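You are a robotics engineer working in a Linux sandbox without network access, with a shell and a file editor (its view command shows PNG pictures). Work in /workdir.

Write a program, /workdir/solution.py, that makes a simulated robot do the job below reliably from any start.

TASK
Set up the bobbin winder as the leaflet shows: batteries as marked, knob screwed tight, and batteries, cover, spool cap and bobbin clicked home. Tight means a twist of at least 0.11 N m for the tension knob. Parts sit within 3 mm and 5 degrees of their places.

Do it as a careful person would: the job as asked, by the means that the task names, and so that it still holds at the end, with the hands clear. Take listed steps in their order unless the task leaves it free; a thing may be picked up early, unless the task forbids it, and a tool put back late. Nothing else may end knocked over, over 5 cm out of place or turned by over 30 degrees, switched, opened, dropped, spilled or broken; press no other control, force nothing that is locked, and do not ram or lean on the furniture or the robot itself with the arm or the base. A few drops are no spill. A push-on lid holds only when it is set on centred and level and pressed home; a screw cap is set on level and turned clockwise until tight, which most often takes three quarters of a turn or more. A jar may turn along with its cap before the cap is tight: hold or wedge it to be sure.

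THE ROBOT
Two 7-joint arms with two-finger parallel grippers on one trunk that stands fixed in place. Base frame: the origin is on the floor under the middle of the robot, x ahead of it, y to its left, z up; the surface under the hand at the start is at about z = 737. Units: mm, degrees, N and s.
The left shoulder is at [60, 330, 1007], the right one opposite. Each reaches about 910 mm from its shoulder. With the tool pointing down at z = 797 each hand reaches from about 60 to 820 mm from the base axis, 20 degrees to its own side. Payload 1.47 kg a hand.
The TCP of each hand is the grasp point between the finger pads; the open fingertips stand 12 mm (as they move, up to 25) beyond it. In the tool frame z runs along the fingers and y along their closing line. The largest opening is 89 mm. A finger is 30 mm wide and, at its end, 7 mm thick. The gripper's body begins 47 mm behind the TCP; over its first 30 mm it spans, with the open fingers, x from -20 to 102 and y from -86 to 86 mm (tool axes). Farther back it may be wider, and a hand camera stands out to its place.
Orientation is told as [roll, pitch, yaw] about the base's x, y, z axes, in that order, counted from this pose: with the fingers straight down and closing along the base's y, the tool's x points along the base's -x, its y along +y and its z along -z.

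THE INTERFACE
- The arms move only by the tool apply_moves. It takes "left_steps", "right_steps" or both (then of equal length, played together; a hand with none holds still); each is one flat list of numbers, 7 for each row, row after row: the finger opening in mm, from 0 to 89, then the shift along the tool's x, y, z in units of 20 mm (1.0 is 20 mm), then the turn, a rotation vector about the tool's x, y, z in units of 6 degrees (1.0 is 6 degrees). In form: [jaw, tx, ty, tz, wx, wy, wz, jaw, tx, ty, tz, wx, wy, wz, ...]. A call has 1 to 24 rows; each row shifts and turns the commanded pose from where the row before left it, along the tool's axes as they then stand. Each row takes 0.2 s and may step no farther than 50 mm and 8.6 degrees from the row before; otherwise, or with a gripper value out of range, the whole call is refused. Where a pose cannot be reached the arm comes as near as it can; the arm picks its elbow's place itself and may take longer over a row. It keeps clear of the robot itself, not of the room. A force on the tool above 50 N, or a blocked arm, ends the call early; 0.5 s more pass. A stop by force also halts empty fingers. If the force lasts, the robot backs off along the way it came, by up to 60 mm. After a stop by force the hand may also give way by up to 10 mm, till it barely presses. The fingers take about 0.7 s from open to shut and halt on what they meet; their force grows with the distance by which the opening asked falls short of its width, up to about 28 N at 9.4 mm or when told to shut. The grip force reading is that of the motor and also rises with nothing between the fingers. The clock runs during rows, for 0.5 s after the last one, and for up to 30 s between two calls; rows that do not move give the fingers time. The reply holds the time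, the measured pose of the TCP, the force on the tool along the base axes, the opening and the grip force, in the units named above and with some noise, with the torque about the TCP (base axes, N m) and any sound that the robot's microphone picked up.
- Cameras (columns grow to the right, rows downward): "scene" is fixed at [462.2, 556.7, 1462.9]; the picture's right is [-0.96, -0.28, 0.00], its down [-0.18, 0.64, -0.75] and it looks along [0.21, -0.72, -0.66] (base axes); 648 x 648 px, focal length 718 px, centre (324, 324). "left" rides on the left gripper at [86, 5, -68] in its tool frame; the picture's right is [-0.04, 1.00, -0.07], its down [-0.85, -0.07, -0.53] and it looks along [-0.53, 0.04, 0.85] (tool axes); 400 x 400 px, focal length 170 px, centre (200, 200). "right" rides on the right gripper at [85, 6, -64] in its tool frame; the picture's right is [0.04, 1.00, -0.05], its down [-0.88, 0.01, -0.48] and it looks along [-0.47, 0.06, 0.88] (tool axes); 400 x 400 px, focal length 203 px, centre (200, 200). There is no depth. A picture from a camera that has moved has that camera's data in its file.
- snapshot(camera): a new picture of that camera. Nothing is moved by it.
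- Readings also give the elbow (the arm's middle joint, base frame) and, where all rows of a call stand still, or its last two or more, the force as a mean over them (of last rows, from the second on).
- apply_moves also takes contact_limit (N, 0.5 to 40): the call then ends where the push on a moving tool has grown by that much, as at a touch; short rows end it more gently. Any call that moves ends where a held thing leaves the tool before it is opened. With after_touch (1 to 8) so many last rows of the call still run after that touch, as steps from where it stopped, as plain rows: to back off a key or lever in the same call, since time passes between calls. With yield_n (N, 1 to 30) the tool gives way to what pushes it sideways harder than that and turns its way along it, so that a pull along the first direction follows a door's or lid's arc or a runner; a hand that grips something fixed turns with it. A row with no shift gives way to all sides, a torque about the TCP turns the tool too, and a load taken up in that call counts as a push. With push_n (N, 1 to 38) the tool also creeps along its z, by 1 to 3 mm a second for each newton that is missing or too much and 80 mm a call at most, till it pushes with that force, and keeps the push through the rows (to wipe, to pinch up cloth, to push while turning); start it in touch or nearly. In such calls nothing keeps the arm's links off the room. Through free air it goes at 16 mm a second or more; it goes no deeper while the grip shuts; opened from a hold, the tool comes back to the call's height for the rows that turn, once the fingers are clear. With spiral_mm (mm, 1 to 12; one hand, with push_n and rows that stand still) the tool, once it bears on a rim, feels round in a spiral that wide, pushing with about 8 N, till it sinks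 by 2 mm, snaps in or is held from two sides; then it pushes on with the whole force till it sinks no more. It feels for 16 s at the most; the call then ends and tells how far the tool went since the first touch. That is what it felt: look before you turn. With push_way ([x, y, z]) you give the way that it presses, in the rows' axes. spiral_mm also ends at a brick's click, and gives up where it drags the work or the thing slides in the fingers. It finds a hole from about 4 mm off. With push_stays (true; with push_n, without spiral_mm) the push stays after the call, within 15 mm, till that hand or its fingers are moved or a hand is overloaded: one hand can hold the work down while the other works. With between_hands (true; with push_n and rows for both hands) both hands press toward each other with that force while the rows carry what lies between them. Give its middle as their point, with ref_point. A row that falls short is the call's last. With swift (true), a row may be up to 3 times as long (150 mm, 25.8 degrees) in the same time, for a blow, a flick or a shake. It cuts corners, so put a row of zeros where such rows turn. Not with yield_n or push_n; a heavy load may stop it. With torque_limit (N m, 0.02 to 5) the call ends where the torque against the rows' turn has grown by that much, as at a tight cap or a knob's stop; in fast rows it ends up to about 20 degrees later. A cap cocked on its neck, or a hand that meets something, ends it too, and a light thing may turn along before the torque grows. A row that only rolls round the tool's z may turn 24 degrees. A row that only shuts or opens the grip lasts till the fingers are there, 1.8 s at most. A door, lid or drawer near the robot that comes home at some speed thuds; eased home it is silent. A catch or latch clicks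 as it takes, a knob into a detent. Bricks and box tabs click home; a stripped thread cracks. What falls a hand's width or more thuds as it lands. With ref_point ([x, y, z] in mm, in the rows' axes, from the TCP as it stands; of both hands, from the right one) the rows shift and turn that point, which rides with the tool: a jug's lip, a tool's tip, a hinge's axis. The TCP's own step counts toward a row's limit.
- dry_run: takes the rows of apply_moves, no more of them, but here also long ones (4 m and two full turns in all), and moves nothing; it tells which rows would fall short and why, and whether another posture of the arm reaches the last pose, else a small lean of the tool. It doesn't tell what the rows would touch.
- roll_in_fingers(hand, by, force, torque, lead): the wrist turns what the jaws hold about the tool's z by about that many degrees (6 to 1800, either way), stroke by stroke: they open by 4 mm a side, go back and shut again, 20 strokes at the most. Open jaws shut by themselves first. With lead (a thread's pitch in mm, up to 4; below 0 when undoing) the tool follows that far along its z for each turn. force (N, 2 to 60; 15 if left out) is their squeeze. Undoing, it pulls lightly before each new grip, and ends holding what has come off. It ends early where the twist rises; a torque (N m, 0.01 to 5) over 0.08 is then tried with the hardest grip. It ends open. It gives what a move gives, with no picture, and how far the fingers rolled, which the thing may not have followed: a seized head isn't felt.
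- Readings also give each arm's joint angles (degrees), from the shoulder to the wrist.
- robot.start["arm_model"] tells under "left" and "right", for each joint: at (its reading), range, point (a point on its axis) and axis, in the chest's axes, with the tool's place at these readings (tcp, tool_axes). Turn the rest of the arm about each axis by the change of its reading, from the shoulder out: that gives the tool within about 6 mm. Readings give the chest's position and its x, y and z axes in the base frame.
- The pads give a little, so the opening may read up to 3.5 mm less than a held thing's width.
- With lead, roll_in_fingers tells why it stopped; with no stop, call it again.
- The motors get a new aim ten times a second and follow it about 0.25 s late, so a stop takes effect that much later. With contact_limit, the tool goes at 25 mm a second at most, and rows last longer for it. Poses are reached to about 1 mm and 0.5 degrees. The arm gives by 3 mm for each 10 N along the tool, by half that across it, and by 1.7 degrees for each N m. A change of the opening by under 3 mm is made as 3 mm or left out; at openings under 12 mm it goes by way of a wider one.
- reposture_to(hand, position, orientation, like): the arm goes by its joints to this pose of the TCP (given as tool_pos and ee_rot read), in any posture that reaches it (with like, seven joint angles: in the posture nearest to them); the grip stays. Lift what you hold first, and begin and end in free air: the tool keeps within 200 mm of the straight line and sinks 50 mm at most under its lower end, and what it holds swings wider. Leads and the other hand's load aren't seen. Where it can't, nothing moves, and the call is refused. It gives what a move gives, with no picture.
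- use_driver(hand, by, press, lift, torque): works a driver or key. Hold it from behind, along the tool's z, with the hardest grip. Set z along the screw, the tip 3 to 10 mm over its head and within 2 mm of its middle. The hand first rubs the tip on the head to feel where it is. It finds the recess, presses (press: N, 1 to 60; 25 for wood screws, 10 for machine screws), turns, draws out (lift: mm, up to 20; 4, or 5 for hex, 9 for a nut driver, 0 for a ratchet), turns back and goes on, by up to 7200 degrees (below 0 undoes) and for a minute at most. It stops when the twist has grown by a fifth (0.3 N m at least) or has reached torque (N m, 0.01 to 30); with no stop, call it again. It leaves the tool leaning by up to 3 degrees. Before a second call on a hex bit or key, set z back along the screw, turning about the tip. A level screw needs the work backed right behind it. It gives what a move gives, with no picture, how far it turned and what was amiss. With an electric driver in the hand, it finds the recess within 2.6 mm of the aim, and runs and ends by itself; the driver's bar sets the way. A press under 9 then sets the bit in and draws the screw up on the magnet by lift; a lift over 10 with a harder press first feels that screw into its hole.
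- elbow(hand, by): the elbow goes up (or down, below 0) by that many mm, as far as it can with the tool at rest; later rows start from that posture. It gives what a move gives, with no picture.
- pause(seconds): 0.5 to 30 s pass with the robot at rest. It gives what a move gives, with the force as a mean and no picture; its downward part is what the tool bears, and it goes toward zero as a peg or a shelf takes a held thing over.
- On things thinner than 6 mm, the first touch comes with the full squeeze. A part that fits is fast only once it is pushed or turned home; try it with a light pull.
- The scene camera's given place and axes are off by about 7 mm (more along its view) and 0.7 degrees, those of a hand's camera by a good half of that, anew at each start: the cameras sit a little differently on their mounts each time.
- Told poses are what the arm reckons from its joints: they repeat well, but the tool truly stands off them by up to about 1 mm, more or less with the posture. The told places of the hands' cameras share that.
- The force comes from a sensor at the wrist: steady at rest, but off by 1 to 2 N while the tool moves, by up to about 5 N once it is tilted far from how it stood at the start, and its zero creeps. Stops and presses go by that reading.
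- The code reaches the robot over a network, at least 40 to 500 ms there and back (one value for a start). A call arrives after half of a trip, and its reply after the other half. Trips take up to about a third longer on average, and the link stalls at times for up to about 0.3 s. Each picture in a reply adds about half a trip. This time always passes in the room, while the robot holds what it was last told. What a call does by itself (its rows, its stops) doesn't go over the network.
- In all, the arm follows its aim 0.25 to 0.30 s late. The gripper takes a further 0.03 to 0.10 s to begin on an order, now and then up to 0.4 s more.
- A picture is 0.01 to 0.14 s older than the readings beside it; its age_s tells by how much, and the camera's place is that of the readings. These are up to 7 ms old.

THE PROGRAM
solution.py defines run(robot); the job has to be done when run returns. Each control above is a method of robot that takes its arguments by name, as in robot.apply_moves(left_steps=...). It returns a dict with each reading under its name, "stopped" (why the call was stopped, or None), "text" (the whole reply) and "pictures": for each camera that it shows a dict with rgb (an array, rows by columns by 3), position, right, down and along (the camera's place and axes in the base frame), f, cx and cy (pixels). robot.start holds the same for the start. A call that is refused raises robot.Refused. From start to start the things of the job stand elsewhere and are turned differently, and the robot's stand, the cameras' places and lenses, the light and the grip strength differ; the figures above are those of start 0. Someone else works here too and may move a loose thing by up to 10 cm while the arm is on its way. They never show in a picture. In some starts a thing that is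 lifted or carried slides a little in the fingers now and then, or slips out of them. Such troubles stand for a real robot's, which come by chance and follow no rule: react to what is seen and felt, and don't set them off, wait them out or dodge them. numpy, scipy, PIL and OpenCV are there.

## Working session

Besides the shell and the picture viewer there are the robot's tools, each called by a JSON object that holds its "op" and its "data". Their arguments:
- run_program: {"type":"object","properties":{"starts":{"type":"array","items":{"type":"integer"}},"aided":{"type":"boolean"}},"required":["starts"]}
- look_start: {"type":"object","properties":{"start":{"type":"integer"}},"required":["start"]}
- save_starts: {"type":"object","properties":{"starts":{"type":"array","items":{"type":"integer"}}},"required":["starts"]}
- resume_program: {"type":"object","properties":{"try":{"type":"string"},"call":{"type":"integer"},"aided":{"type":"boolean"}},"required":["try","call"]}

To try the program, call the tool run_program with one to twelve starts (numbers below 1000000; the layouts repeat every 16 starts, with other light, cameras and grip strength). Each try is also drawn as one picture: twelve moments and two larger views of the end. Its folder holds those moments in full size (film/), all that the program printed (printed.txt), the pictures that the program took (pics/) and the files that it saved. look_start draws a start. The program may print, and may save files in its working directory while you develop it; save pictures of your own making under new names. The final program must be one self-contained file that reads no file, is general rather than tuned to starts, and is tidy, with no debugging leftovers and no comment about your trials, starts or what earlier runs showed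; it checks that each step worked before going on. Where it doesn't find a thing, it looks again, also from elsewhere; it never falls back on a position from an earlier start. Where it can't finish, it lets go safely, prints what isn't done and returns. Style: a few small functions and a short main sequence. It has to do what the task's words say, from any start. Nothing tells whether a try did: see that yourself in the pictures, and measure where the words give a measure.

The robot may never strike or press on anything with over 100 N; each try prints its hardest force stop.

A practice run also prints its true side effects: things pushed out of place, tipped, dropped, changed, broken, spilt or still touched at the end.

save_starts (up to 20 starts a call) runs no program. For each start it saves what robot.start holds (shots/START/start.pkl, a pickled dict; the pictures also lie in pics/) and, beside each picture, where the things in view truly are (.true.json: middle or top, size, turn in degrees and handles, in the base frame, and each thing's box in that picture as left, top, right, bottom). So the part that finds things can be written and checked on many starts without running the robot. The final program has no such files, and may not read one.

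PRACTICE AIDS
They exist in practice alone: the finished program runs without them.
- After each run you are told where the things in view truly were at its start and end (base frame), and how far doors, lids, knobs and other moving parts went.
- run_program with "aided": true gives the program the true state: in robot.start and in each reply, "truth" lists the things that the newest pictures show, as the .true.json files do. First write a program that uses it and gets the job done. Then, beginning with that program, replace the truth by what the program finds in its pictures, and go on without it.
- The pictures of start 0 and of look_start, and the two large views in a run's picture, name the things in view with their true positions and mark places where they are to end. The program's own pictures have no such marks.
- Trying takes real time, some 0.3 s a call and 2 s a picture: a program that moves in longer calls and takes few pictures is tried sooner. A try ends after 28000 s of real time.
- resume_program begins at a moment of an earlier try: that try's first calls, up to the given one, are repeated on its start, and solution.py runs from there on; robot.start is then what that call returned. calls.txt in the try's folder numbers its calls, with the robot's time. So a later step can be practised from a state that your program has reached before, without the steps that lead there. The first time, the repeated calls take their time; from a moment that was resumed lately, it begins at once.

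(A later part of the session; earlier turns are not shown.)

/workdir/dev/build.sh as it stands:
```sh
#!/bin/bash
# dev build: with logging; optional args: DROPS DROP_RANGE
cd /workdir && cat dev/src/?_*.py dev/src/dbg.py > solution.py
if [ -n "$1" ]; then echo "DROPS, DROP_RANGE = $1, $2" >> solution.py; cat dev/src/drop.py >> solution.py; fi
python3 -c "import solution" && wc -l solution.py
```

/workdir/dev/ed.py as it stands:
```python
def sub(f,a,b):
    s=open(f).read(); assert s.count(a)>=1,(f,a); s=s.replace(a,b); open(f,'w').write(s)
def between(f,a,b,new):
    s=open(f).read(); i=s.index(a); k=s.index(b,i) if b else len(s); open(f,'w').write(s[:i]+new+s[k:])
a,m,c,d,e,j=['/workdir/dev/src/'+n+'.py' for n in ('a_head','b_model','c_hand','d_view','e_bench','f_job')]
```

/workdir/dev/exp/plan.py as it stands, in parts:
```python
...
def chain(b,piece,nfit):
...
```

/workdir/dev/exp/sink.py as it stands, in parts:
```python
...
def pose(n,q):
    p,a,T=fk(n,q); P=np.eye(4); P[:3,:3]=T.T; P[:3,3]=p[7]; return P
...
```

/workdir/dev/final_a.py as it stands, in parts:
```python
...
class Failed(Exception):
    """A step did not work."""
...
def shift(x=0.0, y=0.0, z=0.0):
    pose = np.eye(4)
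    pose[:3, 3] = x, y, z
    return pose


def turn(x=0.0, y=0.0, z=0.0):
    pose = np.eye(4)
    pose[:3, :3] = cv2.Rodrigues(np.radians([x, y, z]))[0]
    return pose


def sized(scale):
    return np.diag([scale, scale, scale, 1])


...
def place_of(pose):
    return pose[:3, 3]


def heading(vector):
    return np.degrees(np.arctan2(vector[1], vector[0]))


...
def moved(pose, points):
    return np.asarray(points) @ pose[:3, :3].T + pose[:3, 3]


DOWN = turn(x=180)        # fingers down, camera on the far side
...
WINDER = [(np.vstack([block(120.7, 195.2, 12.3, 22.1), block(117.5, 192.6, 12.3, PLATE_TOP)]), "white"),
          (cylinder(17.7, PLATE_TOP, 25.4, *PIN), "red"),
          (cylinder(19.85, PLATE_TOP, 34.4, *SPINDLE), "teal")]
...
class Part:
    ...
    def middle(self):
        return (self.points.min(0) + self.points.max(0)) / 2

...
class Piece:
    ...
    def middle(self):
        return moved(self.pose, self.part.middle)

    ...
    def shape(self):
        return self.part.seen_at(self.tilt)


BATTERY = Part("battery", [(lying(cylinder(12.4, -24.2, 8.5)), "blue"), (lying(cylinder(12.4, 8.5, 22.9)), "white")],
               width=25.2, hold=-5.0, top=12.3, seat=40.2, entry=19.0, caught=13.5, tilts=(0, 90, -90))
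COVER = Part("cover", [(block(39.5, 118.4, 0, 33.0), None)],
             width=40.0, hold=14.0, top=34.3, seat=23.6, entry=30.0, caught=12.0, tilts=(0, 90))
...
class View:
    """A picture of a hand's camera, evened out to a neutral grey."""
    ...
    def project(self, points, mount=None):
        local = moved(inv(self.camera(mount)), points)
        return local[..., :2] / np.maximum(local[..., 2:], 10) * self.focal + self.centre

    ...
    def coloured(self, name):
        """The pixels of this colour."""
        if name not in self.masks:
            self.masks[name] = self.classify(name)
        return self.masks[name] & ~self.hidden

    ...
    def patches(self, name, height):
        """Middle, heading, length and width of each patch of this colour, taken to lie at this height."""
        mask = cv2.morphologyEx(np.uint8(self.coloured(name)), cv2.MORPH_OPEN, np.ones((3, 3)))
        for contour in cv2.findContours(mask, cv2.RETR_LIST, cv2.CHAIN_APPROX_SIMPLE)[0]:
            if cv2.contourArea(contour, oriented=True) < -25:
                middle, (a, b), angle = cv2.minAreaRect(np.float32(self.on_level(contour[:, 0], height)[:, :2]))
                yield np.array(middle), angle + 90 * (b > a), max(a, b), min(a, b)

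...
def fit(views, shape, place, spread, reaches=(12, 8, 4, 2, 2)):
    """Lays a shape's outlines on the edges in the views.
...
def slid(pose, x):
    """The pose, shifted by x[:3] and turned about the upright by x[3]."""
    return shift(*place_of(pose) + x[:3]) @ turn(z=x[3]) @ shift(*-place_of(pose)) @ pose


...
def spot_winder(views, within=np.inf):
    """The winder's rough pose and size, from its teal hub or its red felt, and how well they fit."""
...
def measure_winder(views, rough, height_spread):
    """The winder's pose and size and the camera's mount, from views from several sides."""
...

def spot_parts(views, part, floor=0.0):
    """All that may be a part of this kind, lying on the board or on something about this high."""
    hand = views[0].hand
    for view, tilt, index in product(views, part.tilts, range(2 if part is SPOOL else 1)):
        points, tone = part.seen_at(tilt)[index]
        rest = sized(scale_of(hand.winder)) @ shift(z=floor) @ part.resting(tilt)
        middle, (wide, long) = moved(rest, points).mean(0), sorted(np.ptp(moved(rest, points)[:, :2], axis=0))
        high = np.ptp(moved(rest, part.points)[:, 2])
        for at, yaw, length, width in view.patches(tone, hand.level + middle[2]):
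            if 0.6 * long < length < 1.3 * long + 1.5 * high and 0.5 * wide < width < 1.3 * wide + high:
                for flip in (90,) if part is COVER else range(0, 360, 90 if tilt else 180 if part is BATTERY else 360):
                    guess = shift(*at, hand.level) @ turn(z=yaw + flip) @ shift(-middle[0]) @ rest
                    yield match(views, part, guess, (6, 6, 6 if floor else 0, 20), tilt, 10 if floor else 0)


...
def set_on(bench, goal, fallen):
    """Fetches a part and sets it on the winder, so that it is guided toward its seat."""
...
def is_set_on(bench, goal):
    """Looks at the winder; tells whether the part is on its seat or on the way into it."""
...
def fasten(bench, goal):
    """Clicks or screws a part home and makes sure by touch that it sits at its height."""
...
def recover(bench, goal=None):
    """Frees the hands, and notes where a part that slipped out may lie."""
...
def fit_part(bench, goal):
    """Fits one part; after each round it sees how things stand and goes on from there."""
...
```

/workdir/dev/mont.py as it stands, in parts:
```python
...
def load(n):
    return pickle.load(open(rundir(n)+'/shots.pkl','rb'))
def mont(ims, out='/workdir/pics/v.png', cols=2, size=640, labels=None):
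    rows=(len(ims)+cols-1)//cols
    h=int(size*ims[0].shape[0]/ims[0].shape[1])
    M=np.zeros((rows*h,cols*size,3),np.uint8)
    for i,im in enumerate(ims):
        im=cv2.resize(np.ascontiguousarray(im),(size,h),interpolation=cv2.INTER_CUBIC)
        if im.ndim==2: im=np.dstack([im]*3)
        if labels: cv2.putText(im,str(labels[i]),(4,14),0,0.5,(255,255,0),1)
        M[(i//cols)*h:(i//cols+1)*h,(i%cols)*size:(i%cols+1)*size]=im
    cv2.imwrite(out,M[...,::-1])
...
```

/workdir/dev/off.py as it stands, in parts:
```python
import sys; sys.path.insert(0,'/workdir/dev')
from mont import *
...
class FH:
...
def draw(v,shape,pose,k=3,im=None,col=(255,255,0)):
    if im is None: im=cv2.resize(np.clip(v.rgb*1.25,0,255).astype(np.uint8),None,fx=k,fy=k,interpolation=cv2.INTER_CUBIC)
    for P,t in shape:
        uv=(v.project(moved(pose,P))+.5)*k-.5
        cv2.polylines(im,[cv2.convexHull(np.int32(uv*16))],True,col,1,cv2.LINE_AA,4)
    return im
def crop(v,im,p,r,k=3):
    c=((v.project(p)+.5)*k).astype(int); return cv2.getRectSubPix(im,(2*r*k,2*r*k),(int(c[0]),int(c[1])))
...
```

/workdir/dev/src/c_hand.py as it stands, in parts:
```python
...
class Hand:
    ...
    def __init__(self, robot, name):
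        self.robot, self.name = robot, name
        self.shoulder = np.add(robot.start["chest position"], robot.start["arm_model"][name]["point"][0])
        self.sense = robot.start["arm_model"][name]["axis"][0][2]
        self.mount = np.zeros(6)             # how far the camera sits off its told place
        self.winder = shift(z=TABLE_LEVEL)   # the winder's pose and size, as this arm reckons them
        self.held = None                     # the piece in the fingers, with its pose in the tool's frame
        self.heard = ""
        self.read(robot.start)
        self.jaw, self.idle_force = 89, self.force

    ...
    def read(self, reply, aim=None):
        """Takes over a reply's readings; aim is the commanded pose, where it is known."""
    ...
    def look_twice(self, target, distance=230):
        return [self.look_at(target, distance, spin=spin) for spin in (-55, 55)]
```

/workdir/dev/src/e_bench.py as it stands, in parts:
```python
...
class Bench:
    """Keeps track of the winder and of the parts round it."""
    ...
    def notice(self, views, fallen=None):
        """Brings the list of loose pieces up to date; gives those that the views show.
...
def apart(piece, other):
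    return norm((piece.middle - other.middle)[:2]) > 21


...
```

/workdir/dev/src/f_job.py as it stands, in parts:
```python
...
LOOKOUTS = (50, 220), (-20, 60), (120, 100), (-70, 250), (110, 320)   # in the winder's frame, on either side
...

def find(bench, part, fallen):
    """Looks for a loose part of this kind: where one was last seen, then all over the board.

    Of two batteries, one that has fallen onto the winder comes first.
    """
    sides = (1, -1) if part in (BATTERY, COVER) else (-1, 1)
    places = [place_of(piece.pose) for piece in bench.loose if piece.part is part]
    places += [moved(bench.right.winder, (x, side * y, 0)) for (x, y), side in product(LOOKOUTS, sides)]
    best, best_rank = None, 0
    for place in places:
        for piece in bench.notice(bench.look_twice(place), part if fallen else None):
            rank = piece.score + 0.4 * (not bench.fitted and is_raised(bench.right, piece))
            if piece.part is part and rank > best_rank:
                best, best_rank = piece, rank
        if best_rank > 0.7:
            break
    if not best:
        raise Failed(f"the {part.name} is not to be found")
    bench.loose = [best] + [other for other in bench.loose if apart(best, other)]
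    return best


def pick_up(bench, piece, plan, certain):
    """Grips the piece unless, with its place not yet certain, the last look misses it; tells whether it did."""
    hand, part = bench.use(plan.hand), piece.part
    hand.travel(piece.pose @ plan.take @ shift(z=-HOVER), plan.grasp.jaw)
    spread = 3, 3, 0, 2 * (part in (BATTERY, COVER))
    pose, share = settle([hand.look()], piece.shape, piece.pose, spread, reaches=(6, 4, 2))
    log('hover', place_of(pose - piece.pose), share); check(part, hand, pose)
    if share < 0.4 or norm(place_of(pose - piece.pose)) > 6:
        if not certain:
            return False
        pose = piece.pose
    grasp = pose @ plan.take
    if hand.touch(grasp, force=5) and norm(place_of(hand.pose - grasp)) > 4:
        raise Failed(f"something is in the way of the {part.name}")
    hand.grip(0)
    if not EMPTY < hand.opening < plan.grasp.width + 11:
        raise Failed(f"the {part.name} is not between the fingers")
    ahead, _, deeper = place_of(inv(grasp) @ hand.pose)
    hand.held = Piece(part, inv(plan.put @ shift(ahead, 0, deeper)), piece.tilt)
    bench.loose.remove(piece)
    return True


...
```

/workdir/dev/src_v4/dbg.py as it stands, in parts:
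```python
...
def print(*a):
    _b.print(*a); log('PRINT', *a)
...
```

```bash
cd /workdir; cat runs/028_start1000/pics/017_right.json | head -c 600; echo; cat > dev/ver.py <<'EOF'
import sys,json; sys.path.insert(0,'/workdir/dev')
from off import *
def view(f,h):
    j=json.load(open(f[:-4]+'.json')); j=j.get('camera',j) if isinstance(j.get('camera'),dict) else j
    j['rgb']=cv2.imread(f)[...,::-1]; h.pose=shift(z=5000)@DOWN; h.opening=89
    v=View.__new__(View); v.hand=h; v.masks={}; v.told=shift(*j['position']); v.told[:3,:3]=np.transpose([j['right'],j['down'],j['along']])
    v.focal,v.centre=j['f'],np.array([j['cx'],j['cy']])-.5; rgb=np.float32(j['rgb'])+1; v.size=rgb.shape[:2]; v.hidden=np.zeros(v.size,bool)
    s=rgb.reshape(-1,3); v.rgb=rgb/np.median(s/s.mean(1,keepdims=True),0)*np.float32(100/np.median(s)); return v
def rect(v,W,z,x0,x1,y,k):
    X,Y=np.meshgrid(np.arange(x1,x0,-1/k),np.arange(y,-y,-1/k),indexing='ij')
    uv=np.float32(v.project(moved(W,np.dstack([X,Y,0*X+z])))); return cv2.remap(np.float32(v.rgb),uv[...,0],uv[...,1],cv2.INTER_CUBIC)
T=[]
for r in sys.argv[1:]:
  for d in sorted(glob.glob(f'/workdir/runs/{int(r):03d}_*')):
    F=sorted([f for f in glob.glob(d+'/pics/*.png') if '/000_' not in f and 'scene' not in f]); h=FH('right'); V=[view(f,h) for f in F]
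    W,_=spot_winder(V[2:4]); x,_=fit(V[1:5],WINDER,lambda x:(slid(W,x)@sized(1+x[4]),x[5:]),(20,20,12,9,.1,3,3,6,.4,.4,.4)); W=slid(W,x)@sized(1+x[4])
    blue=lambda im:((im[...,2]>1.5*im[...,0])&(im[...,2]>1.2*im[...,1])&(im[...,2]>60))
    def both(im): b=blue(im)[25:75]; return min(b[:,20:150].sum(),b[:,150:280].sum())
    a=rect(V[3],W,28,12,52,60,2.5); b=max((rect(v,W,45,12,52,60,2.5) for v in V[13:]),key=both)
    c=cv2.resize(cv2.getRectSubPix(np.float32(V[-1].rgb),(220,176),tuple(map(float,V[-1].project(moved(W,(0,0,35)))))),(300,240))
    t=np.clip(np.vstack([a[:100,:300],b[:100,:300],c])*1.3,0,255).astype(np.uint8).copy(); cv2.putText(t,d.split('start')[-1],(3,220),0,.6,(255,255,0),2); T.append(cv2.copyMakeBorder(t,3,3,3,3,0))
n=4 if len(T)<=8 else 6
T+=[0*T[0]]*(-len(T)%n)
cv2.imwrite(f'/workdir/pics/ver{sys.argv[1]}.png',np.vstack([np.hstack(T[i:i+n]) for i in range(0,len(T),n)])[...,::-1])
EOF
python3 dev/ver.py 28; python3 dev/ver.py 29
```

```text
{"position": [757.5, 21.7, 983.1], "right": [0.4301, -0.9027, 0.0048], "down": [-0.787, -0.3724, 0.4919], "along": [-0.4423, -0.2154, -0.8706], "f": 186.1, "cx": 200.0, "cy": 200.0, "age_s": 0.038}
```

View /workdir/pics/ver28.png

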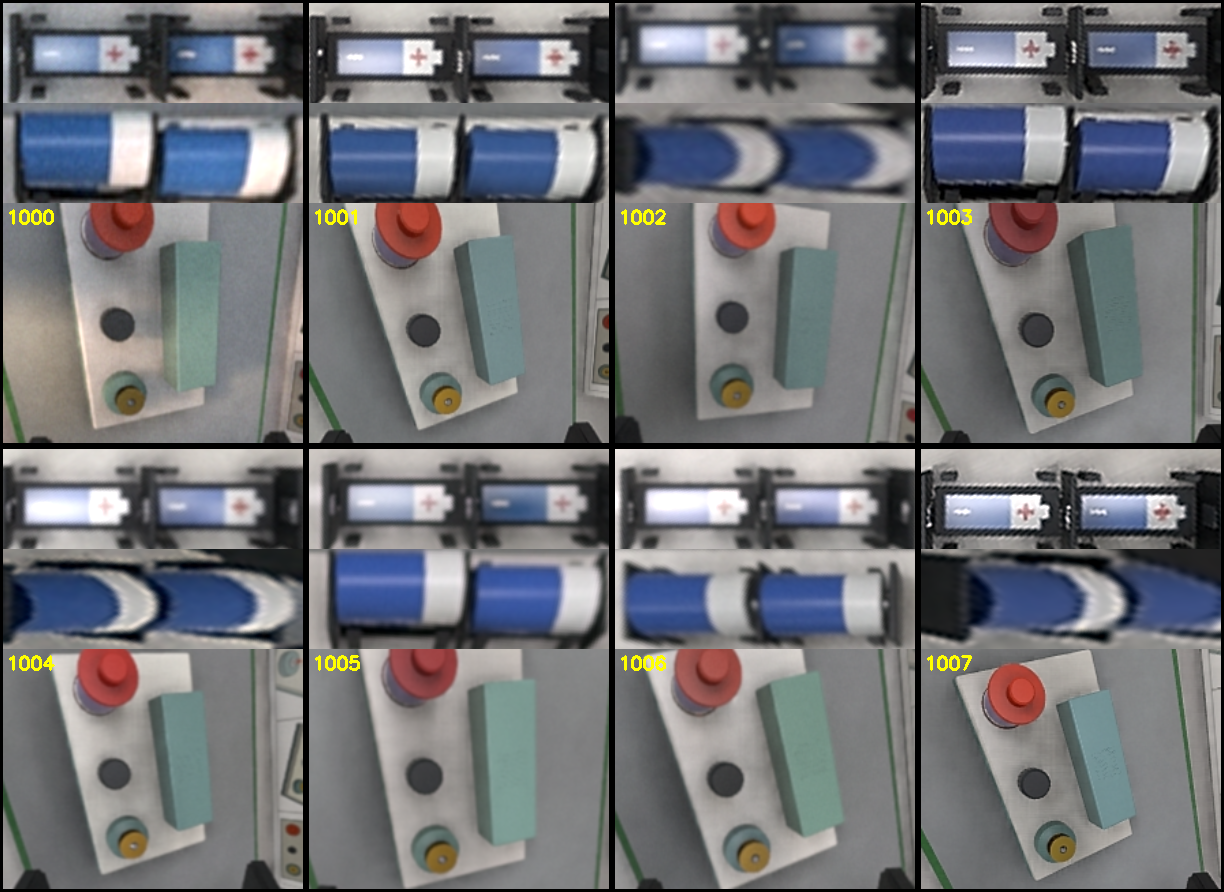

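View /workdir/pics/ver29.png

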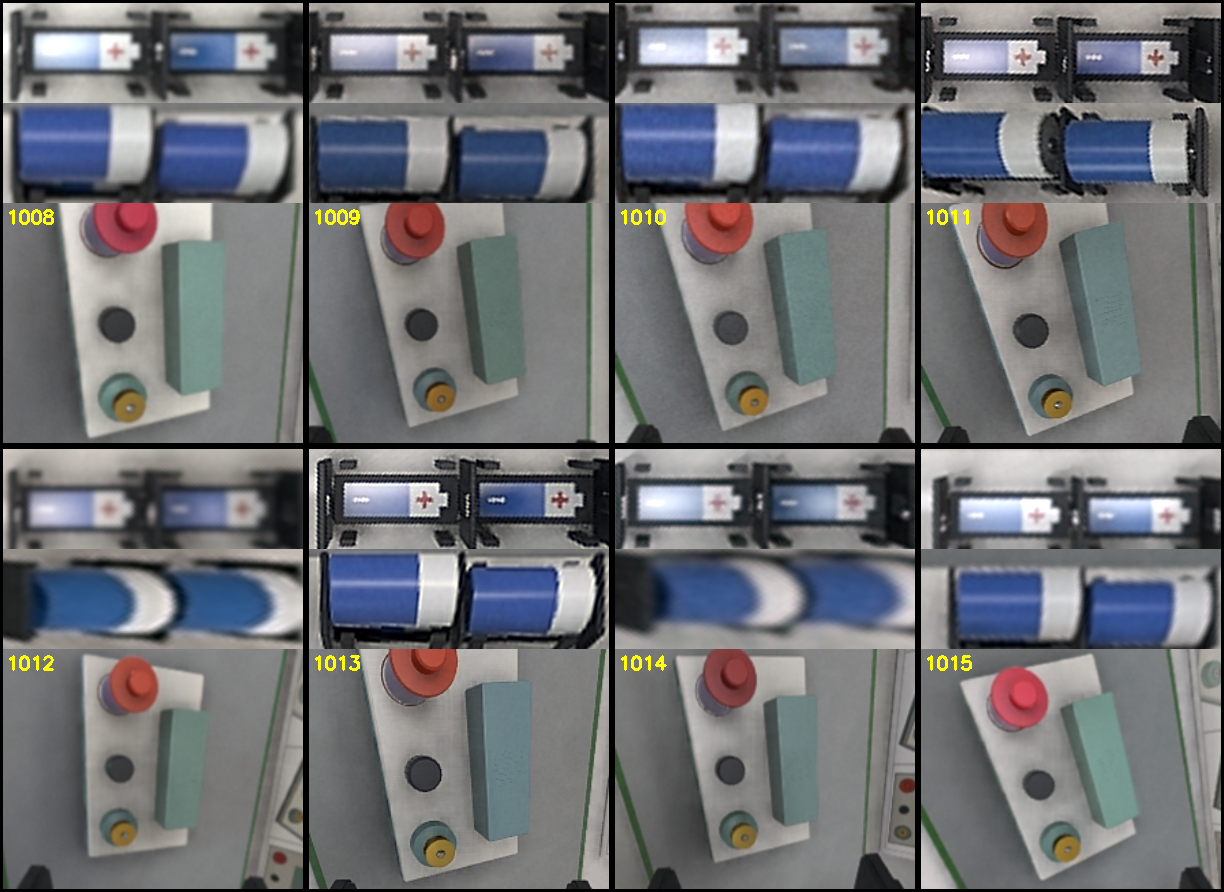

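```bash
cd /workdir/dev && cat > /tmp/e4.py <<'EOF'
from ed import *
between(j,'def fit_part(bench, goal):','def withdraw','''def fit_part(bench, goal):
    """Fits one part; after each round it sees how things stand and goes on from there."""
    bench.right.heard = bench.left.heard = ""
    for tried in range(9):
        try:
            recover(bench, goal)
            if tried and is_set_on(bench, goal):
                return fasten(bench, goal)
            set_on(bench, goal, fallen=tried > 0)
        except Failed as error:
            print(f"Trouble with the {goal.part.name}: {str(error).split(';')[0]}")
    raise Failed(f"the {goal.part.name} cannot be fitted")


''')
EOF
PYTHONPATH=. python3 /tmp/e4.py && cd .. && python3 dev/final.py && python3 -c "import solution" && cp solution.py dev/final_b.py && diff dev/final_a.py dev/final_b.py; for d in runs/028_* runs/029_*; do echo -n "${d##*start}:$(grep -c snapshot $d/calls.txt) "; done
```

```text
unused {'run', '__init__', '_'}
1209 lines
1182d1181
<     trouble = Failed(f"the {goal.part.name} does not stay on")
1190,1191c1189,1190
<             trouble = error
<     raise trouble
---
>             print(f"Trouble with the {goal.part.name}: {str(error).split(';')[0]}")
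>     raise Failed(f"the {goal.part.name} cannot be fitted")
1000:55 1001:65 1002:65 1003:55 1004:66 1005:55 1006:68 1007:55 1008:58 1009:55 1010:58 1011:55 1012:60 1013:55 1014:65 1015:60 
```

{"op": "run_program", "data": {"starts": [20416,31777,42018,53411,64020,75317,86022,97239,108040,219513,330058,441611]}}

```text
start 20416: the program ran to its end; ended at 852 s after 418 calls; force stops 0; side effects: none; picture: runs/030_start20416/film.png
truly, at the start (base frame, mm): large thread spool middle [736.0, -309.0, 773.0], turned -158.0 degrees; battery middle [735.0, 109.0, 758.0], turned 171.0 degrees; battery middle [736.0, 170.0, 758.0], turned -176.0 degrees; battery cover middle [846.0, 117.0, 763.0], turned 104.0 degrees; tension knob middle [655.0, -282.0, 755.0], turned 18.0 degrees; spool cap middle [726.0, -362.0, 754.0], turned 96.0 degrees; large bobbin middle [612.0, -336.0, 751.0], turned -119.0 degrees; bobbin winder middle [688.0, -86.0, 791.0], turned -99.0 degrees; orange thread reel middle [612.0, 661.0, 754.0], turned -99.0 degrees; green-edged project board middle [708.0, -90.0, 743.0], turned -99.0 degrees
truly, at the end (base frame, mm): large thread spool middle [669.0, -13.0, 798.0], turned -133.0 degrees; battery cover middle [719.0, -91.0, 786.0], turned 80.0 degrees; tension knob middle [656.0, -78.0, 789.0], turned -16.0 degrees; spool cap middle [669.0, -14.0, 834.0], turned 121.0 degrees; large bobbin middle [649.0, -143.0, 790.0], turned -104.0 degrees; bobbin winder middle [689.0, -86.0, 791.0], turned -100.0 degrees; green-edged project board middle [708.0, -89.0, 743.0], turned -99.0 degrees

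start 31777: the program ran to its end; ended at 1009 s after 444 calls; force stops 0; side effects: none; picture: runs/030_start31777/film.png
truly, at the start (base frame, mm): large thread spool middle [734.0, -201.0, 773.0], turned 47.0 degrees; battery middle [629.0, 186.0, 759.0], turned 3.0 degrees; battery middle [625.0, 270.0, 759.0], turned 3.0 degrees; battery cover middle [716.0, 242.0, 763.0], turned 23.0 degrees; tension knob middle [636.0, -267.0, 755.0], turned -127.0 degrees; spool cap middle [716.0, -271.0, 755.0], turned 65.0 degrees; large bobbin middle [611.0, -202.0, 752.0], turned -126.0 degrees; bobbin winder middle [620.0, -10.0, 791.0], turned -87.0 degrees; green-edged project board middle [638.0, -9.0, 744.0], turned -87.0 degrees
truly, at the end (base frame, mm): large thread spool middle [585.0, 55.0, 798.0], turned 23.0 degrees; battery cover middle [650.0, -10.0, 786.0], turned 93.0 degrees; tension knob middle [587.0, -10.0, 789.0], turned 131.0 degrees; spool cap middle [585.0, 54.0, 833.0], turned 99.0 degrees; large bobbin middle [594.0, -74.0, 790.0], turned -99.0 degrees; bobbin winder middle [619.0, -11.0, 791.0], turned -87.0 degrees; green-edged project board middle [639.0, -9.0, 744.0], turned -87.0 degrees; pattern binder middle [878.0, -497.0, 908.0], turned -79.0 degrees
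Trouble with the tension knob: stopped in row 10 (right hand): the held thing left the tool

start 42018: the program ran to its end; ended at 830 s after 435 calls; force stops 0; side effects: none; picture: runs/030_start42018/film.png
truly, at the start (base frame, mm): large thread spool middle [701.0, -297.0, 767.0], turned -165.0 degrees; battery middle [664.0, 100.0, 752.0], turned 176.0 degrees; battery middle [670.0, 184.0, 752.0], turned 176.0 degrees; battery cover middle [762.0, 142.0, 757.0], turned -109.0 degrees; tension knob middle [613.0, -259.0, 748.0], turned 86.0 degrees; spool cap middle [691.0, -355.0, 748.0], turned 162.0 degrees; large bobbin middle [603.0, -377.0, 745.0], turned -108.0 degrees; orange thread reel middle [482.0, 643.0, 749.0], turned -94.0 degrees; case middle [691.0, 654.0, 756.0], turned -94.0 degrees; bobbin winder middle [632.0, -94.0, 787.0], turned -94.0 degrees
truly, at the end (base frame, mm): battery cover middle [665.0, -96.0, 782.0], turned -94.0 degrees; tension knob middle [598.0, -89.0, 785.0], turned -30.0 degrees; large bobbin middle [597.0, -158.0, 786.0], turned -94.0 degrees; bobbin winder middle [632.0, -94.0, 787.0], turned -94.0 degrees; green-edged project board middle [652.0, -95.0, 736.0], turned -94.0 degrees

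start 53411: the program ran to its end; ended at 1348 s after 783 calls; force stops 0; side effects: none; picture: runs/030_start53411/film.png
truly, at the start (base frame, mm): large thread spool middle [747.0, -170.0, 780.0], turned 9.0 degrees; battery middle [641.0, 229.0, 765.0], turned -174.0 degrees; battery middle [633.0, 313.0, 765.0], turned 6.0 degrees; battery cover middle [747.0, 274.0, 769.0], turned -68.0 degrees; tension knob middle [662.0, -159.0, 761.0], turned -59.0 degrees; spool cap middle [757.0, -244.0, 761.0], turned 87.0 degrees; large bobbin middle [650.0, -227.0, 758.0], turned 72.0 degrees; bobbin winder middle [642.0, 30.0, 799.0], turned -84.0 degrees; green-edged project board middle [660.0, 32.0, 749.0], turned -84.0 degrees
truly, at the end (base frame, mm): large thread spool middle [747.0, -170.0, 780.0], turned 9.0 degrees; battery middle [641.0, 229.0, 765.0], turned -174.0 degrees; battery middle [643.0, 256.0, 765.0], turned 6.0 degrees; battery cover middle [747.0, 274.0, 769.0], turned -68.0 degrees; tension knob middle [662.0, -159.0, 761.0], turned -59.0 degrees; spool cap middle [757.0, -244.0, 761.0], turned 87.0 degrees; large bobbin middle [650.0, -227.0, 758.0], turned 72.0 degrees; bobbin winder middle [642.0, 30.0, 799.0], turned -84.0 degrees; green-edged project board middle [660.0, 32.0, 749.0], turned -84.0 degrees
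Trouble with the battery: stopped in row 6 (left hand): the held thing left the tool
Trouble with the battery: the battery is not to be found
Trouble with the battery: the battery is not to be found
Trouble with the battery: the battery is not to be found
Trouble with the battery: the battery is not to be found
Trouble with the battery: the battery is not to be found
Trouble with the battery: the battery is not to be found
Trouble with the battery: the battery is not to be found
Trouble with the battery: the battery is not to be found
Not fitted: battery, battery, cover, tension knob, spool, spool cap, bobbin; the battery cannot be fitted

start 64020: the program ran to its end; ended at 871 s after 424 calls; force stops 0; side effects: none; picture: runs/030_start64020/film.png
truly, at the start (base frame, mm): large thread spool middle [743.0, -180.0, 766.0], turned 168.0 degrees; battery middle [702.0, 223.0, 752.0], turned 175.0 degrees; battery middle [709.0, 306.0, 752.0], turned -5.0 degrees; battery cover middle [803.0, 251.0, 756.0], turned 12.0 degrees; tension knob middle [640.0, -157.0, 749.0], turned -26.0 degrees; spool cap middle [723.0, -231.0, 748.0], turned 100.0 degrees; large bobbin middle [608.0, -206.0, 745.0], turned -135.0 degrees; orange thread reel middle [534.0, 772.0, 749.0], turned -95.0 degrees; bobbin winder middle [664.0, 32.0, 783.0], turned -95.0 degrees; pattern binder middle [847.0, -510.0, 890.0], turned -105.0 degrees; green-edged project board middle [684.0, 30.0, 737.0], turned -95.0 degrees
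truly, at the end (base frame, mm): large thread spool middle [642.0, 100.0, 790.0], turned -161.0 degrees; battery cover middle [694.0, 29.0, 779.0], turned -95.0 degrees; tension knob middle [634.0, 38.0, 781.0], turned 15.0 degrees; spool cap middle [641.0, 99.0, 823.0], turned 140.0 degrees; large bobbin middle [631.0, -24.0, 782.0], turned -122.0 degrees; bobbin winder middle [665.0, 32.0, 783.0], turned -95.0 degrees; pattern binder middle [847.0, -510.0, 890.0], turned -105.0 degrees; green-edged project board middle [684.0, 30.0, 737.0], turned -95.0 degrees

start 75317: the program ran to its end; ended at 839 s after 439 calls; force stops 0; side effects: none; picture: runs/030_start75317/film.png
truly, at the start (base frame, mm): large thread spool middle [760.0, -229.0, 783.0], turned -113.0 degrees; battery middle [755.0, 165.0, 768.0], turned 172.0 degrees; battery middle [767.0, 249.0, 768.0], turned -8.0 degrees; battery cover middle [869.0, 185.0, 773.0], turned -80.0 degrees; tension knob middle [661.0, -207.0, 764.0], turned 58.0 degrees; spool cap middle [766.0, -302.0, 764.0], turned 76.0 degrees; large bobbin middle [639.0, -282.0, 761.0], turned -62.0 degrees; orange thread reel middle [611.0, 717.0, 764.0], turned -98.0 degrees; case middle [821.0, 714.0, 771.0], turned -98.0 degrees; bobbin winder middle [708.0, -28.0, 803.0], turned -98.0 degrees
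truly, at the end (base frame, mm): large thread spool middle [686.0, 48.0, 810.0], turned -82.0 degrees; battery cover middle [741.0, -33.0, 798.0], turned -98.0 degrees; tension knob middle [674.0, -20.0, 801.0], turned 97.0 degrees; spool cap middle [685.0, 48.0, 848.0], turned 115.0 degrees; large bobbin middle [669.0, -89.0, 802.0], turned -47.0 degrees; bobbin winder middle [708.0, -28.0, 803.0], turned -98.0 degrees

start 86022: the program ran to its end; ended at 935 s after 479 calls; force stops 0; side effects: none; picture: runs/030_start86022/film.png
truly, at the start (base frame, mm): large thread spool middle [739.0, -205.0, 768.0], turned 166.0 degrees; battery middle [714.0, 196.0, 754.0], turned -9.0 degrees; battery middle [725.0, 279.0, 754.0], turned -7.0 degrees; battery cover middle [821.0, 219.0, 758.0], turned 68.0 degrees; tension knob middle [617.0, -185.0, 750.0], turned -142.0 degrees; spool cap middle [712.0, -291.0, 749.0], turned -61.0 degrees; large bobbin middle [608.0, -265.0, 746.0], turned -20.0 degrees; orange thread reel middle [566.0, 749.0, 750.0], turned -97.0 degrees; bobbin winder middle [671.0, 5.0, 787.0], turned -97.0 degrees
truly, at the end (base frame, mm): large thread spool middle [650.0, 78.0, 793.0], turned -168.0 degrees; battery cover middle [703.0, 2.0, 782.0], turned 83.0 degrees; tension knob middle [639.0, 13.0, 784.0], turned 115.0 degrees; spool cap middle [650.0, 78.0, 829.0], turned -15.0 degrees; large bobbin middle [635.0, -52.0, 786.0], turned -7.0 degrees; bobbin winder middle [672.0, 6.0, 787.0], turned -97.0 degrees; pattern binder middle [851.0, -538.0, 882.0], turned -90.0 degrees
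Trouble with the battery: stopped in row 7 (left hand): the held thing left the tool
Trouble with the spool cap: stopped in row 7 (right hand): the held thing left the tool

start 97239: the program ran to its end; ended at 917 s after 458 calls; force stops 0; side effects: none; picture: runs/030_start97239/film.png
truly, at the start (base frame, mm): large thread spool middle [722.0, -263.0, 783.0], turned 56.0 degrees; battery middle [656.0, 153.0, 769.0], turned 1.0 degrees; battery middle [655.0, 241.0, 769.0], turned 1.0 degrees; battery cover middle [736.0, 213.0, 773.0], turned -107.0 degrees; tension knob middle [640.0, -227.0, 765.0], turned 174.0 degrees; spool cap middle [734.0, -352.0, 765.0], turned 122.0 degrees; large bobbin middle [654.0, -309.0, 762.0], turned 3.0 degrees; orange thread reel middle [432.0, 672.0, 766.0], turned -89.0 degrees; case middle [640.0, 699.0, 773.0], turned -89.0 degrees; bobbin winder middle [640.0, -51.0, 802.0], turned -89.0 degrees
truly, at the end (base frame, mm): large thread spool middle [609.0, 18.0, 808.0], turned 106.0 degrees; battery cover middle [671.0, -50.0, 796.0], turned 91.0 degrees; tension knob middle [607.0, -48.0, 799.0], turned 155.0 degrees; spool cap middle [609.0, 17.0, 843.0], turned 174.0 degrees; large bobbin middle [612.0, -112.0, 801.0], turned 12.0 degrees; bobbin winder middle [640.0, -50.0, 802.0], turned -89.0 degrees; green-edged project board middle [659.0, -51.0, 754.0], turned -89.0 degrees

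start 108040: the program ran to its end; ended at 851 s after 451 calls; force stops 0; side effects: none; picture: runs/030_start108040/film.png
truly, at the start (base frame, mm): large thread spool middle [754.0, -207.0, 767.0], turned 102.0 degrees; battery middle [747.0, 181.0, 753.0], turned -8.0 degrees; battery middle [760.0, 264.0, 753.0], turned -10.0 degrees; battery cover middle [847.0, 195.0, 757.0], turned -95.0 degrees; tension knob middle [643.0, -194.0, 749.0], turned -21.0 degrees; spool cap middle [728.0, -288.0, 748.0], turned -179.0 degrees; large bobbin middle [637.0, -259.0, 745.0], turned 14.0 degrees; pattern binder middle [858.0, -575.0, 897.0], turned -92.0 degrees; orange thread reel middle [616.0, 737.0, 750.0], turned -99.0 degrees
truly, at the end (base frame, mm): large thread spool middle [677.0, 65.0, 794.0], turned 120.0 degrees; battery cover middle [729.0, -15.0, 782.0], turned -99.0 degrees; tension knob middle [663.0, -2.0, 784.0], turned 128.0 degrees; spool cap middle [676.0, 65.0, 831.0], turned -140.0 degrees; large bobbin middle [656.0, -69.0, 786.0], turned 31.0 degrees

start 219513: the program ran to its end; ended at 927 s after 465 calls; force stops 0; side effects: none; picture: runs/030_start219513/film.png
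truly, at the start (base frame, mm): large thread spool middle [738.0, -248.0, 772.0], turned -141.0 degrees; battery middle [658.0, 154.0, 757.0], turned 177.0 degrees; battery middle [659.0, 239.0, 757.0], turned 180.0 degrees; battery cover middle [754.0, 191.0, 762.0], turned 33.0 degrees; tension knob middle [642.0, -225.0, 753.0], turned -17.0 degrees; spool cap middle [711.0, -334.0, 753.0], turned 106.0 degrees; large bobbin middle [637.0, -318.0, 750.0], turned 114.0 degrees; orange thread reel middle [445.0, 683.0, 755.0], turned -90.0 degrees
truly, at the end (base frame, mm): large thread spool middle [608.0, 28.0, 798.0], turned -151.0 degrees; battery cover middle [671.0, -44.0, 786.0], turned -91.0 degrees; tension knob middle [604.0, -39.0, 789.0], turned 67.0 degrees; spool cap middle [608.0, 28.0, 834.0], turned 138.0 degrees; large bobbin middle [607.0, -107.0, 790.0], turned 148.0 degrees; bobbin winder middle [638.0, -43.0, 791.0], turned -91.0 degrees; orange thread reel middle [445.0, 683.0, 755.0], turned -90.0 degrees; green-edged project board middle [657.0, -44.0, 741.0], turned -90.0 degrees
Trouble with the cover: stopped in row 7 (left hand): the held thing left the tool

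start 330058: the program ran to its end; ended at 980 s after 464 calls; force stops 0; side effects: none; picture: runs/030_start330058/film.png
truly, at the start (base frame, mm): large thread spool middle [762.0, -210.0, 766.0], turned 70.0 degrees; battery middle [745.0, 210.0, 751.0], turned 173.0 degrees; battery middle [756.0, 298.0, 751.0], turned 173.0 degrees; battery cover middle [844.0, 254.0, 756.0], turned -146.0 degrees; tension knob middle [680.0, -183.0, 747.0], turned -67.0 degrees; spool cap middle [775.0, -268.0, 747.0], turned -176.0 degrees; large bobbin middle [631.0, -272.0, 744.0], turned -93.0 degrees; orange thread reel middle [593.0, 752.0, 748.0], turned -97.0 degrees; case middle [803.0, 750.0, 756.0], turned -97.0 degrees; bobbin winder middle [700.0, 7.0, 785.0], turned -97.0 degrees
truly, at the end (base frame, mm): large thread spool middle [680.0, 81.0, 792.0], turned 105.0 degrees; battery cover middle [734.0, 3.0, 780.0], turned 82.0 degrees; tension knob middle [669.0, 15.0, 782.0], turned 84.0 degrees; spool cap middle [680.0, 81.0, 828.0], turned -172.0 degrees; large bobbin middle [664.0, -52.0, 784.0], turned -70.0 degrees

start 441611: the program ran to its end; ended at 811 s after 426 calls; force stops 0; side effects: none; picture: runs/030_start441611/film.png
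truly, at the start (base frame, mm): large thread spool middle [730.0, -153.0, 768.0], turned -126.0 degrees; battery middle [643.0, 232.0, 753.0], turned -175.0 degrees; battery middle [636.0, 318.0, 753.0], turned -175.0 degrees; battery cover middle [737.0, 278.0, 758.0], turned -171.0 degrees; tension knob middle [620.0, -160.0, 750.0], turned -84.0 degrees; spool cap middle [764.0, -217.0, 749.0], turned 139.0 degrees; large bobbin middle [627.0, -239.0, 746.0], turned -154.0 degrees; orange thread reel middle [384.0, 734.0, 750.0], turned -85.0 degrees; case middle [590.0, 776.0, 758.0], turned -85.0 degrees; bobbin winder middle [640.0, 27.0, 788.0], turned -85.0 degrees
truly, at the end (base frame, mm): large thread spool middle [603.0, 96.0, 795.0], turned -109.0 degrees; battery cover middle [672.0, 30.0, 782.0], turned 94.0 degrees; tension knob middle [606.0, 28.0, 785.0], turned -66.0 degrees; spool cap middle [602.0, 95.0, 832.0], turned 129.0 degrees; large bobbin middle [615.0, -40.0, 787.0], turned -134.0 degrees; bobbin winder middle [640.0, 27.0, 788.0], turned -86.0 degrees; green-edged project board middle [660.0, 29.0, 738.0], turned -85.0 degrees
```

```bash
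cd /workdir; python3 - <<'EOF'
s=open('/workdir/dev/ver.py').read()
open('/workdir/dev/unaided.py','w').write(s[:s.index('def rect')]+'''
def load_unaided(d):
    F=sorted([f for f in glob.glob(d+'/pics/*.png') if '/000_' not in f and 'scene' not in f])
    b=Bench.__new__(Bench); b.hands=b.right,b.left=FH('right'),FH('left'); b.loose=[]; b.fitted=[]
    V=[view(f,b.left if 'left' in f else b.right) for f in F]
    W,_=spot_winder(V[2:4])
    for h,vs in ((b.right,V[1:5]),(b.left,V[5:9])): h.winder,h.mount=measure_winder(vs,W,12)
    return b,V
''')
EOF
cat > /tmp/t6.py <<'EOF'
import sys; sys.path.insert(0,'/workdir/dev')
from unaided import *
b,V=load_unaided('/workdir/runs/030_start53411')
ims=[]
for i in (18,19):
    v=V[i]; print([(m.round(),round(a),round(l),round(w)) for m,a,l,w in v.patches('blue',v.hand.level+12)])
    mk=cv2.resize(np.uint8(v.coloured('blue'))*255,None,fx=3,fy=3,interpolation=0)
    ims+=[crop(v,x,np.array([642,242,765]),50) for x in (draw(v,[],None),np.dstack([mk]*3))]
cv2.imwrite('/workdir/pics/v.png',np.hstack(ims)[...,::-1])
print([(p.part.name,p.middle.round(),p.tilt,round(float(p.score),2)) for p in b.notice(V[18:20],BATTERY)])
EOF
python3 /tmp/t6.py
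```

```text
[(array([644., 243.]), 121, 64, 39)]
[(array([ 847., -635.]), 81, 520, 188), (array([643., 241.]), 120, 67, 38)]
[('cover', array([746., 274., 768.]), 0, 0.92)]
```

View /workdir/pics/v.png

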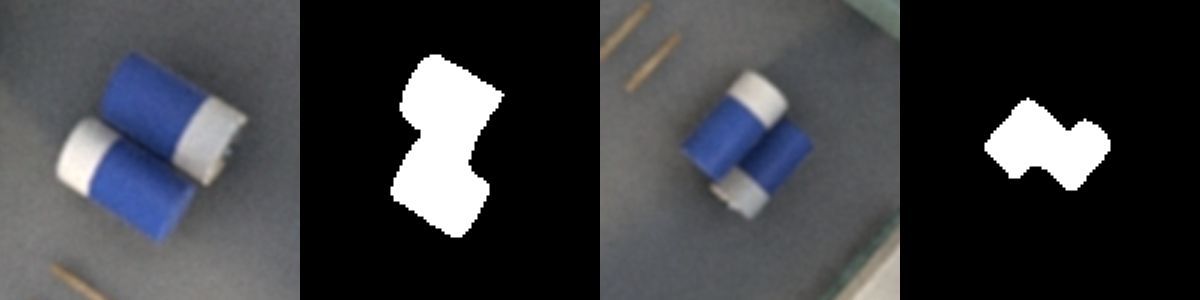

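```bash
cd /workdir/dev && cat > /tmp/e5.py <<'EOF'
from ed import *
sub(d,'''def spot_parts(views''','''def halves(patches):
    """The halves of the patches that may be two batteries in touch, at each heading that these may have."""
    return [(at + side * length / 4 * turn(z=yaw)[:2, 0], yaw + turned, length / 2, width)
            for at, yaw, length, width in patches if 44 < length < 90
            for side, turned in product((-1, 1), range(0, 180, 30))]


def spot_parts(views''')
sub(d,'''        for at, yaw, length, width in view.patches(tone, hand.level + middle[2]):
''','''        patches = list(view.patches(tone, hand.level + middle[2]))
        for at, yaw, length, width in patches + (halves(patches) if part is BATTERY and not tilt else []):
''')
between(j,'def find(bench, part','def pick_up','''def find(bench, part, fallen):
    """Looks for a loose part of this kind: where one was last seen, then all over the board.

    Of two batteries, the one nearer to the winder comes first.
    """
    def rank(piece):
        nearness = max(0, 1 - norm(place_of(piece.pose - bench.right.winder)) / 320)
        return piece.score + (0 if bench.fitted else 0.4 * nearness)

    sides = (1, -1) if part in (BATTERY, COVER) else (-1, 1)
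    places = [place_of(piece.pose) for piece in bench.loose if piece.part is part]
    places += [moved(bench.right.winder, (x, side * y, 0)) for (x, y), side in product(LOOKOUTS, sides)]
    seen = []
    for place in places:
        seen += bench.notice(bench.look_twice(place), part if fallen else None)
        best = max((piece for piece in seen if piece.part is part), key=rank, default=None)
        if best and rank(best) > 0.7:
            break
    if not best:
        raise Failed(f"the {part.name} is not to be found")
    bench.loose = [best] + [other for other in bench.loose if apart(best, other)]
    return best


''')
EOF
PYTHONPATH=. python3 /tmp/e5.py && cat > /tmp/t6.py <<'EOF'
import sys; sys.path.insert(0,'/workdir/dev'); sys.path.insert(0,'/workdir/dev/exp')
from plan import *
from unaided import load_unaided
b,V=load_unaided('/workdir/runs/030_start53411')
for i in (13,16,20,22,24,30,18):
    t=time.time(); P=b.notice(V[i:i+2],BATTERY if i>13 else None)
    print(i,[(p.middle.round(),round(heading(p.pose[:,0])),p.tilt,round(float(p.score),2)) for p in P if p.part is BATTERY],round(time.time()-t,1))
keep=list(b.loose)
for p in P:
    if p.part is BATTERY: b.loose=list(keep); chain(b,p,0)
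EOF
python3 /tmp/t6.py; tail -2 /workdir/runs/030_start53411/calls.txt; grep snapshot /workdir/runs/030_start53411/calls.txt | sed -n 17,20p
```

```text
13 [(array([632., 314., 764.]), 6, 0, 0.87), (array([642., 229., 764.]), -174, 0, 0.83)] 2.4
16 [(array([640., 227., 763.]), -174, 0, 0.63)] 6.8
20 [(array([642., 229., 764.]), -174, 0, 0.72), (array([643., 257., 764.]), 6, 0, 0.71)] 7.3
22 [(array([642., 229., 764.]), -173, 0, 0.76), (array([643., 257., 764.]), 6, 0, 0.75)] 6.4
24 [] 3.1
30 [(array([642., 229., 764.]), -173, 0, 0.78), (array([643., 257., 764.]), 7, 0, 0.61)] 7.7
18 [(array([643., 257., 764.]), 6, 0, 0.77), (array([642., 229., 764.]), -173, 0, 0.7)] 6.1
   left 11.2 w 48 take roll 0 lean 0 put roll 0 lean 0 0.9 0 sec 3.5
   direct
   left 8.6 w 48 take roll 0 lean 0 put roll 0 lean 0 1.5 0 sec 3.5
   direct
782 1346.9 s reposture_to
783 1347.9 s apply_moves
84 123.6 s snapshot
87 127.5 s snapshot
92 140.1 s snapshot
95 144.2 s snapshot
```

```bash
cd /workdir; dev/build.sh
```

```text
1305 solution.py
```

{"op": "resume_program", "data": {"try": "030_start53411", "call": 94, "aided": true}}

```text
start 53411: the program ran to its end; ended at 1090 s after 516 calls; force stops 0; side effects: none; picture: runs/031_start53411/film.png
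truly, at the start (base frame, mm): large thread spool middle [747.0, -170.0, 780.0], turned 9.0 degrees; battery middle [641.0, 229.0, 765.0], turned -174.0 degrees; battery middle [633.0, 313.0, 765.0], turned 6.0 degrees; battery cover middle [747.0, 274.0, 769.0], turned -68.0 degrees; tension knob middle [662.0, -159.0, 761.0], turned -59.0 degrees; spool cap middle [757.0, -244.0, 761.0], turned 87.0 degrees; large bobbin middle [650.0, -227.0, 758.0], turned 72.0 degrees; bobbin winder middle [642.0, 30.0, 799.0], turned -84.0 degrees; green-edged project board middle [660.0, 32.0, 749.0], turned -84.0 degrees
truly, at the end (base frame, mm): large thread spool middle [602.0, 98.0, 806.0], turned -60.0 degrees; battery middle [676.0, 7.0, 793.0], turned -84.0 degrees; battery cover middle [673.0, 34.0, 794.0], turned -84.0 degrees; tension knob middle [607.0, 30.0, 796.0], turned 47.0 degrees; spool cap middle [602.0, 97.0, 842.0], turned 120.0 degrees; large bobbin middle [618.0, -36.0, 798.0], turned 76.0 degrees; bobbin winder middle [641.0, 31.0, 799.0], turned -84.0 degrees; green-edged project board middle [661.0, 32.0, 749.0], turned -84.0 degrees
Trouble with the tension knob: stopped in row 6 (right hand): the held thing left the tool
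Trouble with the spool: stopped in row 8 (right hand): the held thing left the tool
```

```bash
cd /workdir && python3 dev/summ.py 31; dev/build.sh "range(7)" "(0.0,0.7)"
```

```text
start53411 | batt L8 h0.16 T[4.5,26.3,0.4] L6 w0.56 t11.4 d8.0 *snap p0.2 | batt L5 w0.65 t8.2 d7.6 *snap p0.9 | cove L4 t15.8 d1.4 *snap p-0.0 | knob R2 <PRINT Trouble with the tension knob: row 6 (> @[-5,-184,9]t0 <hollow 0.96 0.98> <hollow 0.96 0.95> R2 w0.59 t8.6 d5.5 p5.4 k3.2 k0.9 k0.7 p-0.1 | spoo R2 *thud <PRINT Trouble with the spool: row 8 (right h> @[85,-121,17]t90 R21 <set down [-50, -170, 0] [-30, -22, 126]> R2 t0.4 d0.3 p0.8 | cap R3 t9.1 d1.2 *snap p0.2 | bobb R2 t12.7 d1.3 *snap p0.2 cpu 45.29
1326 solution.py
```

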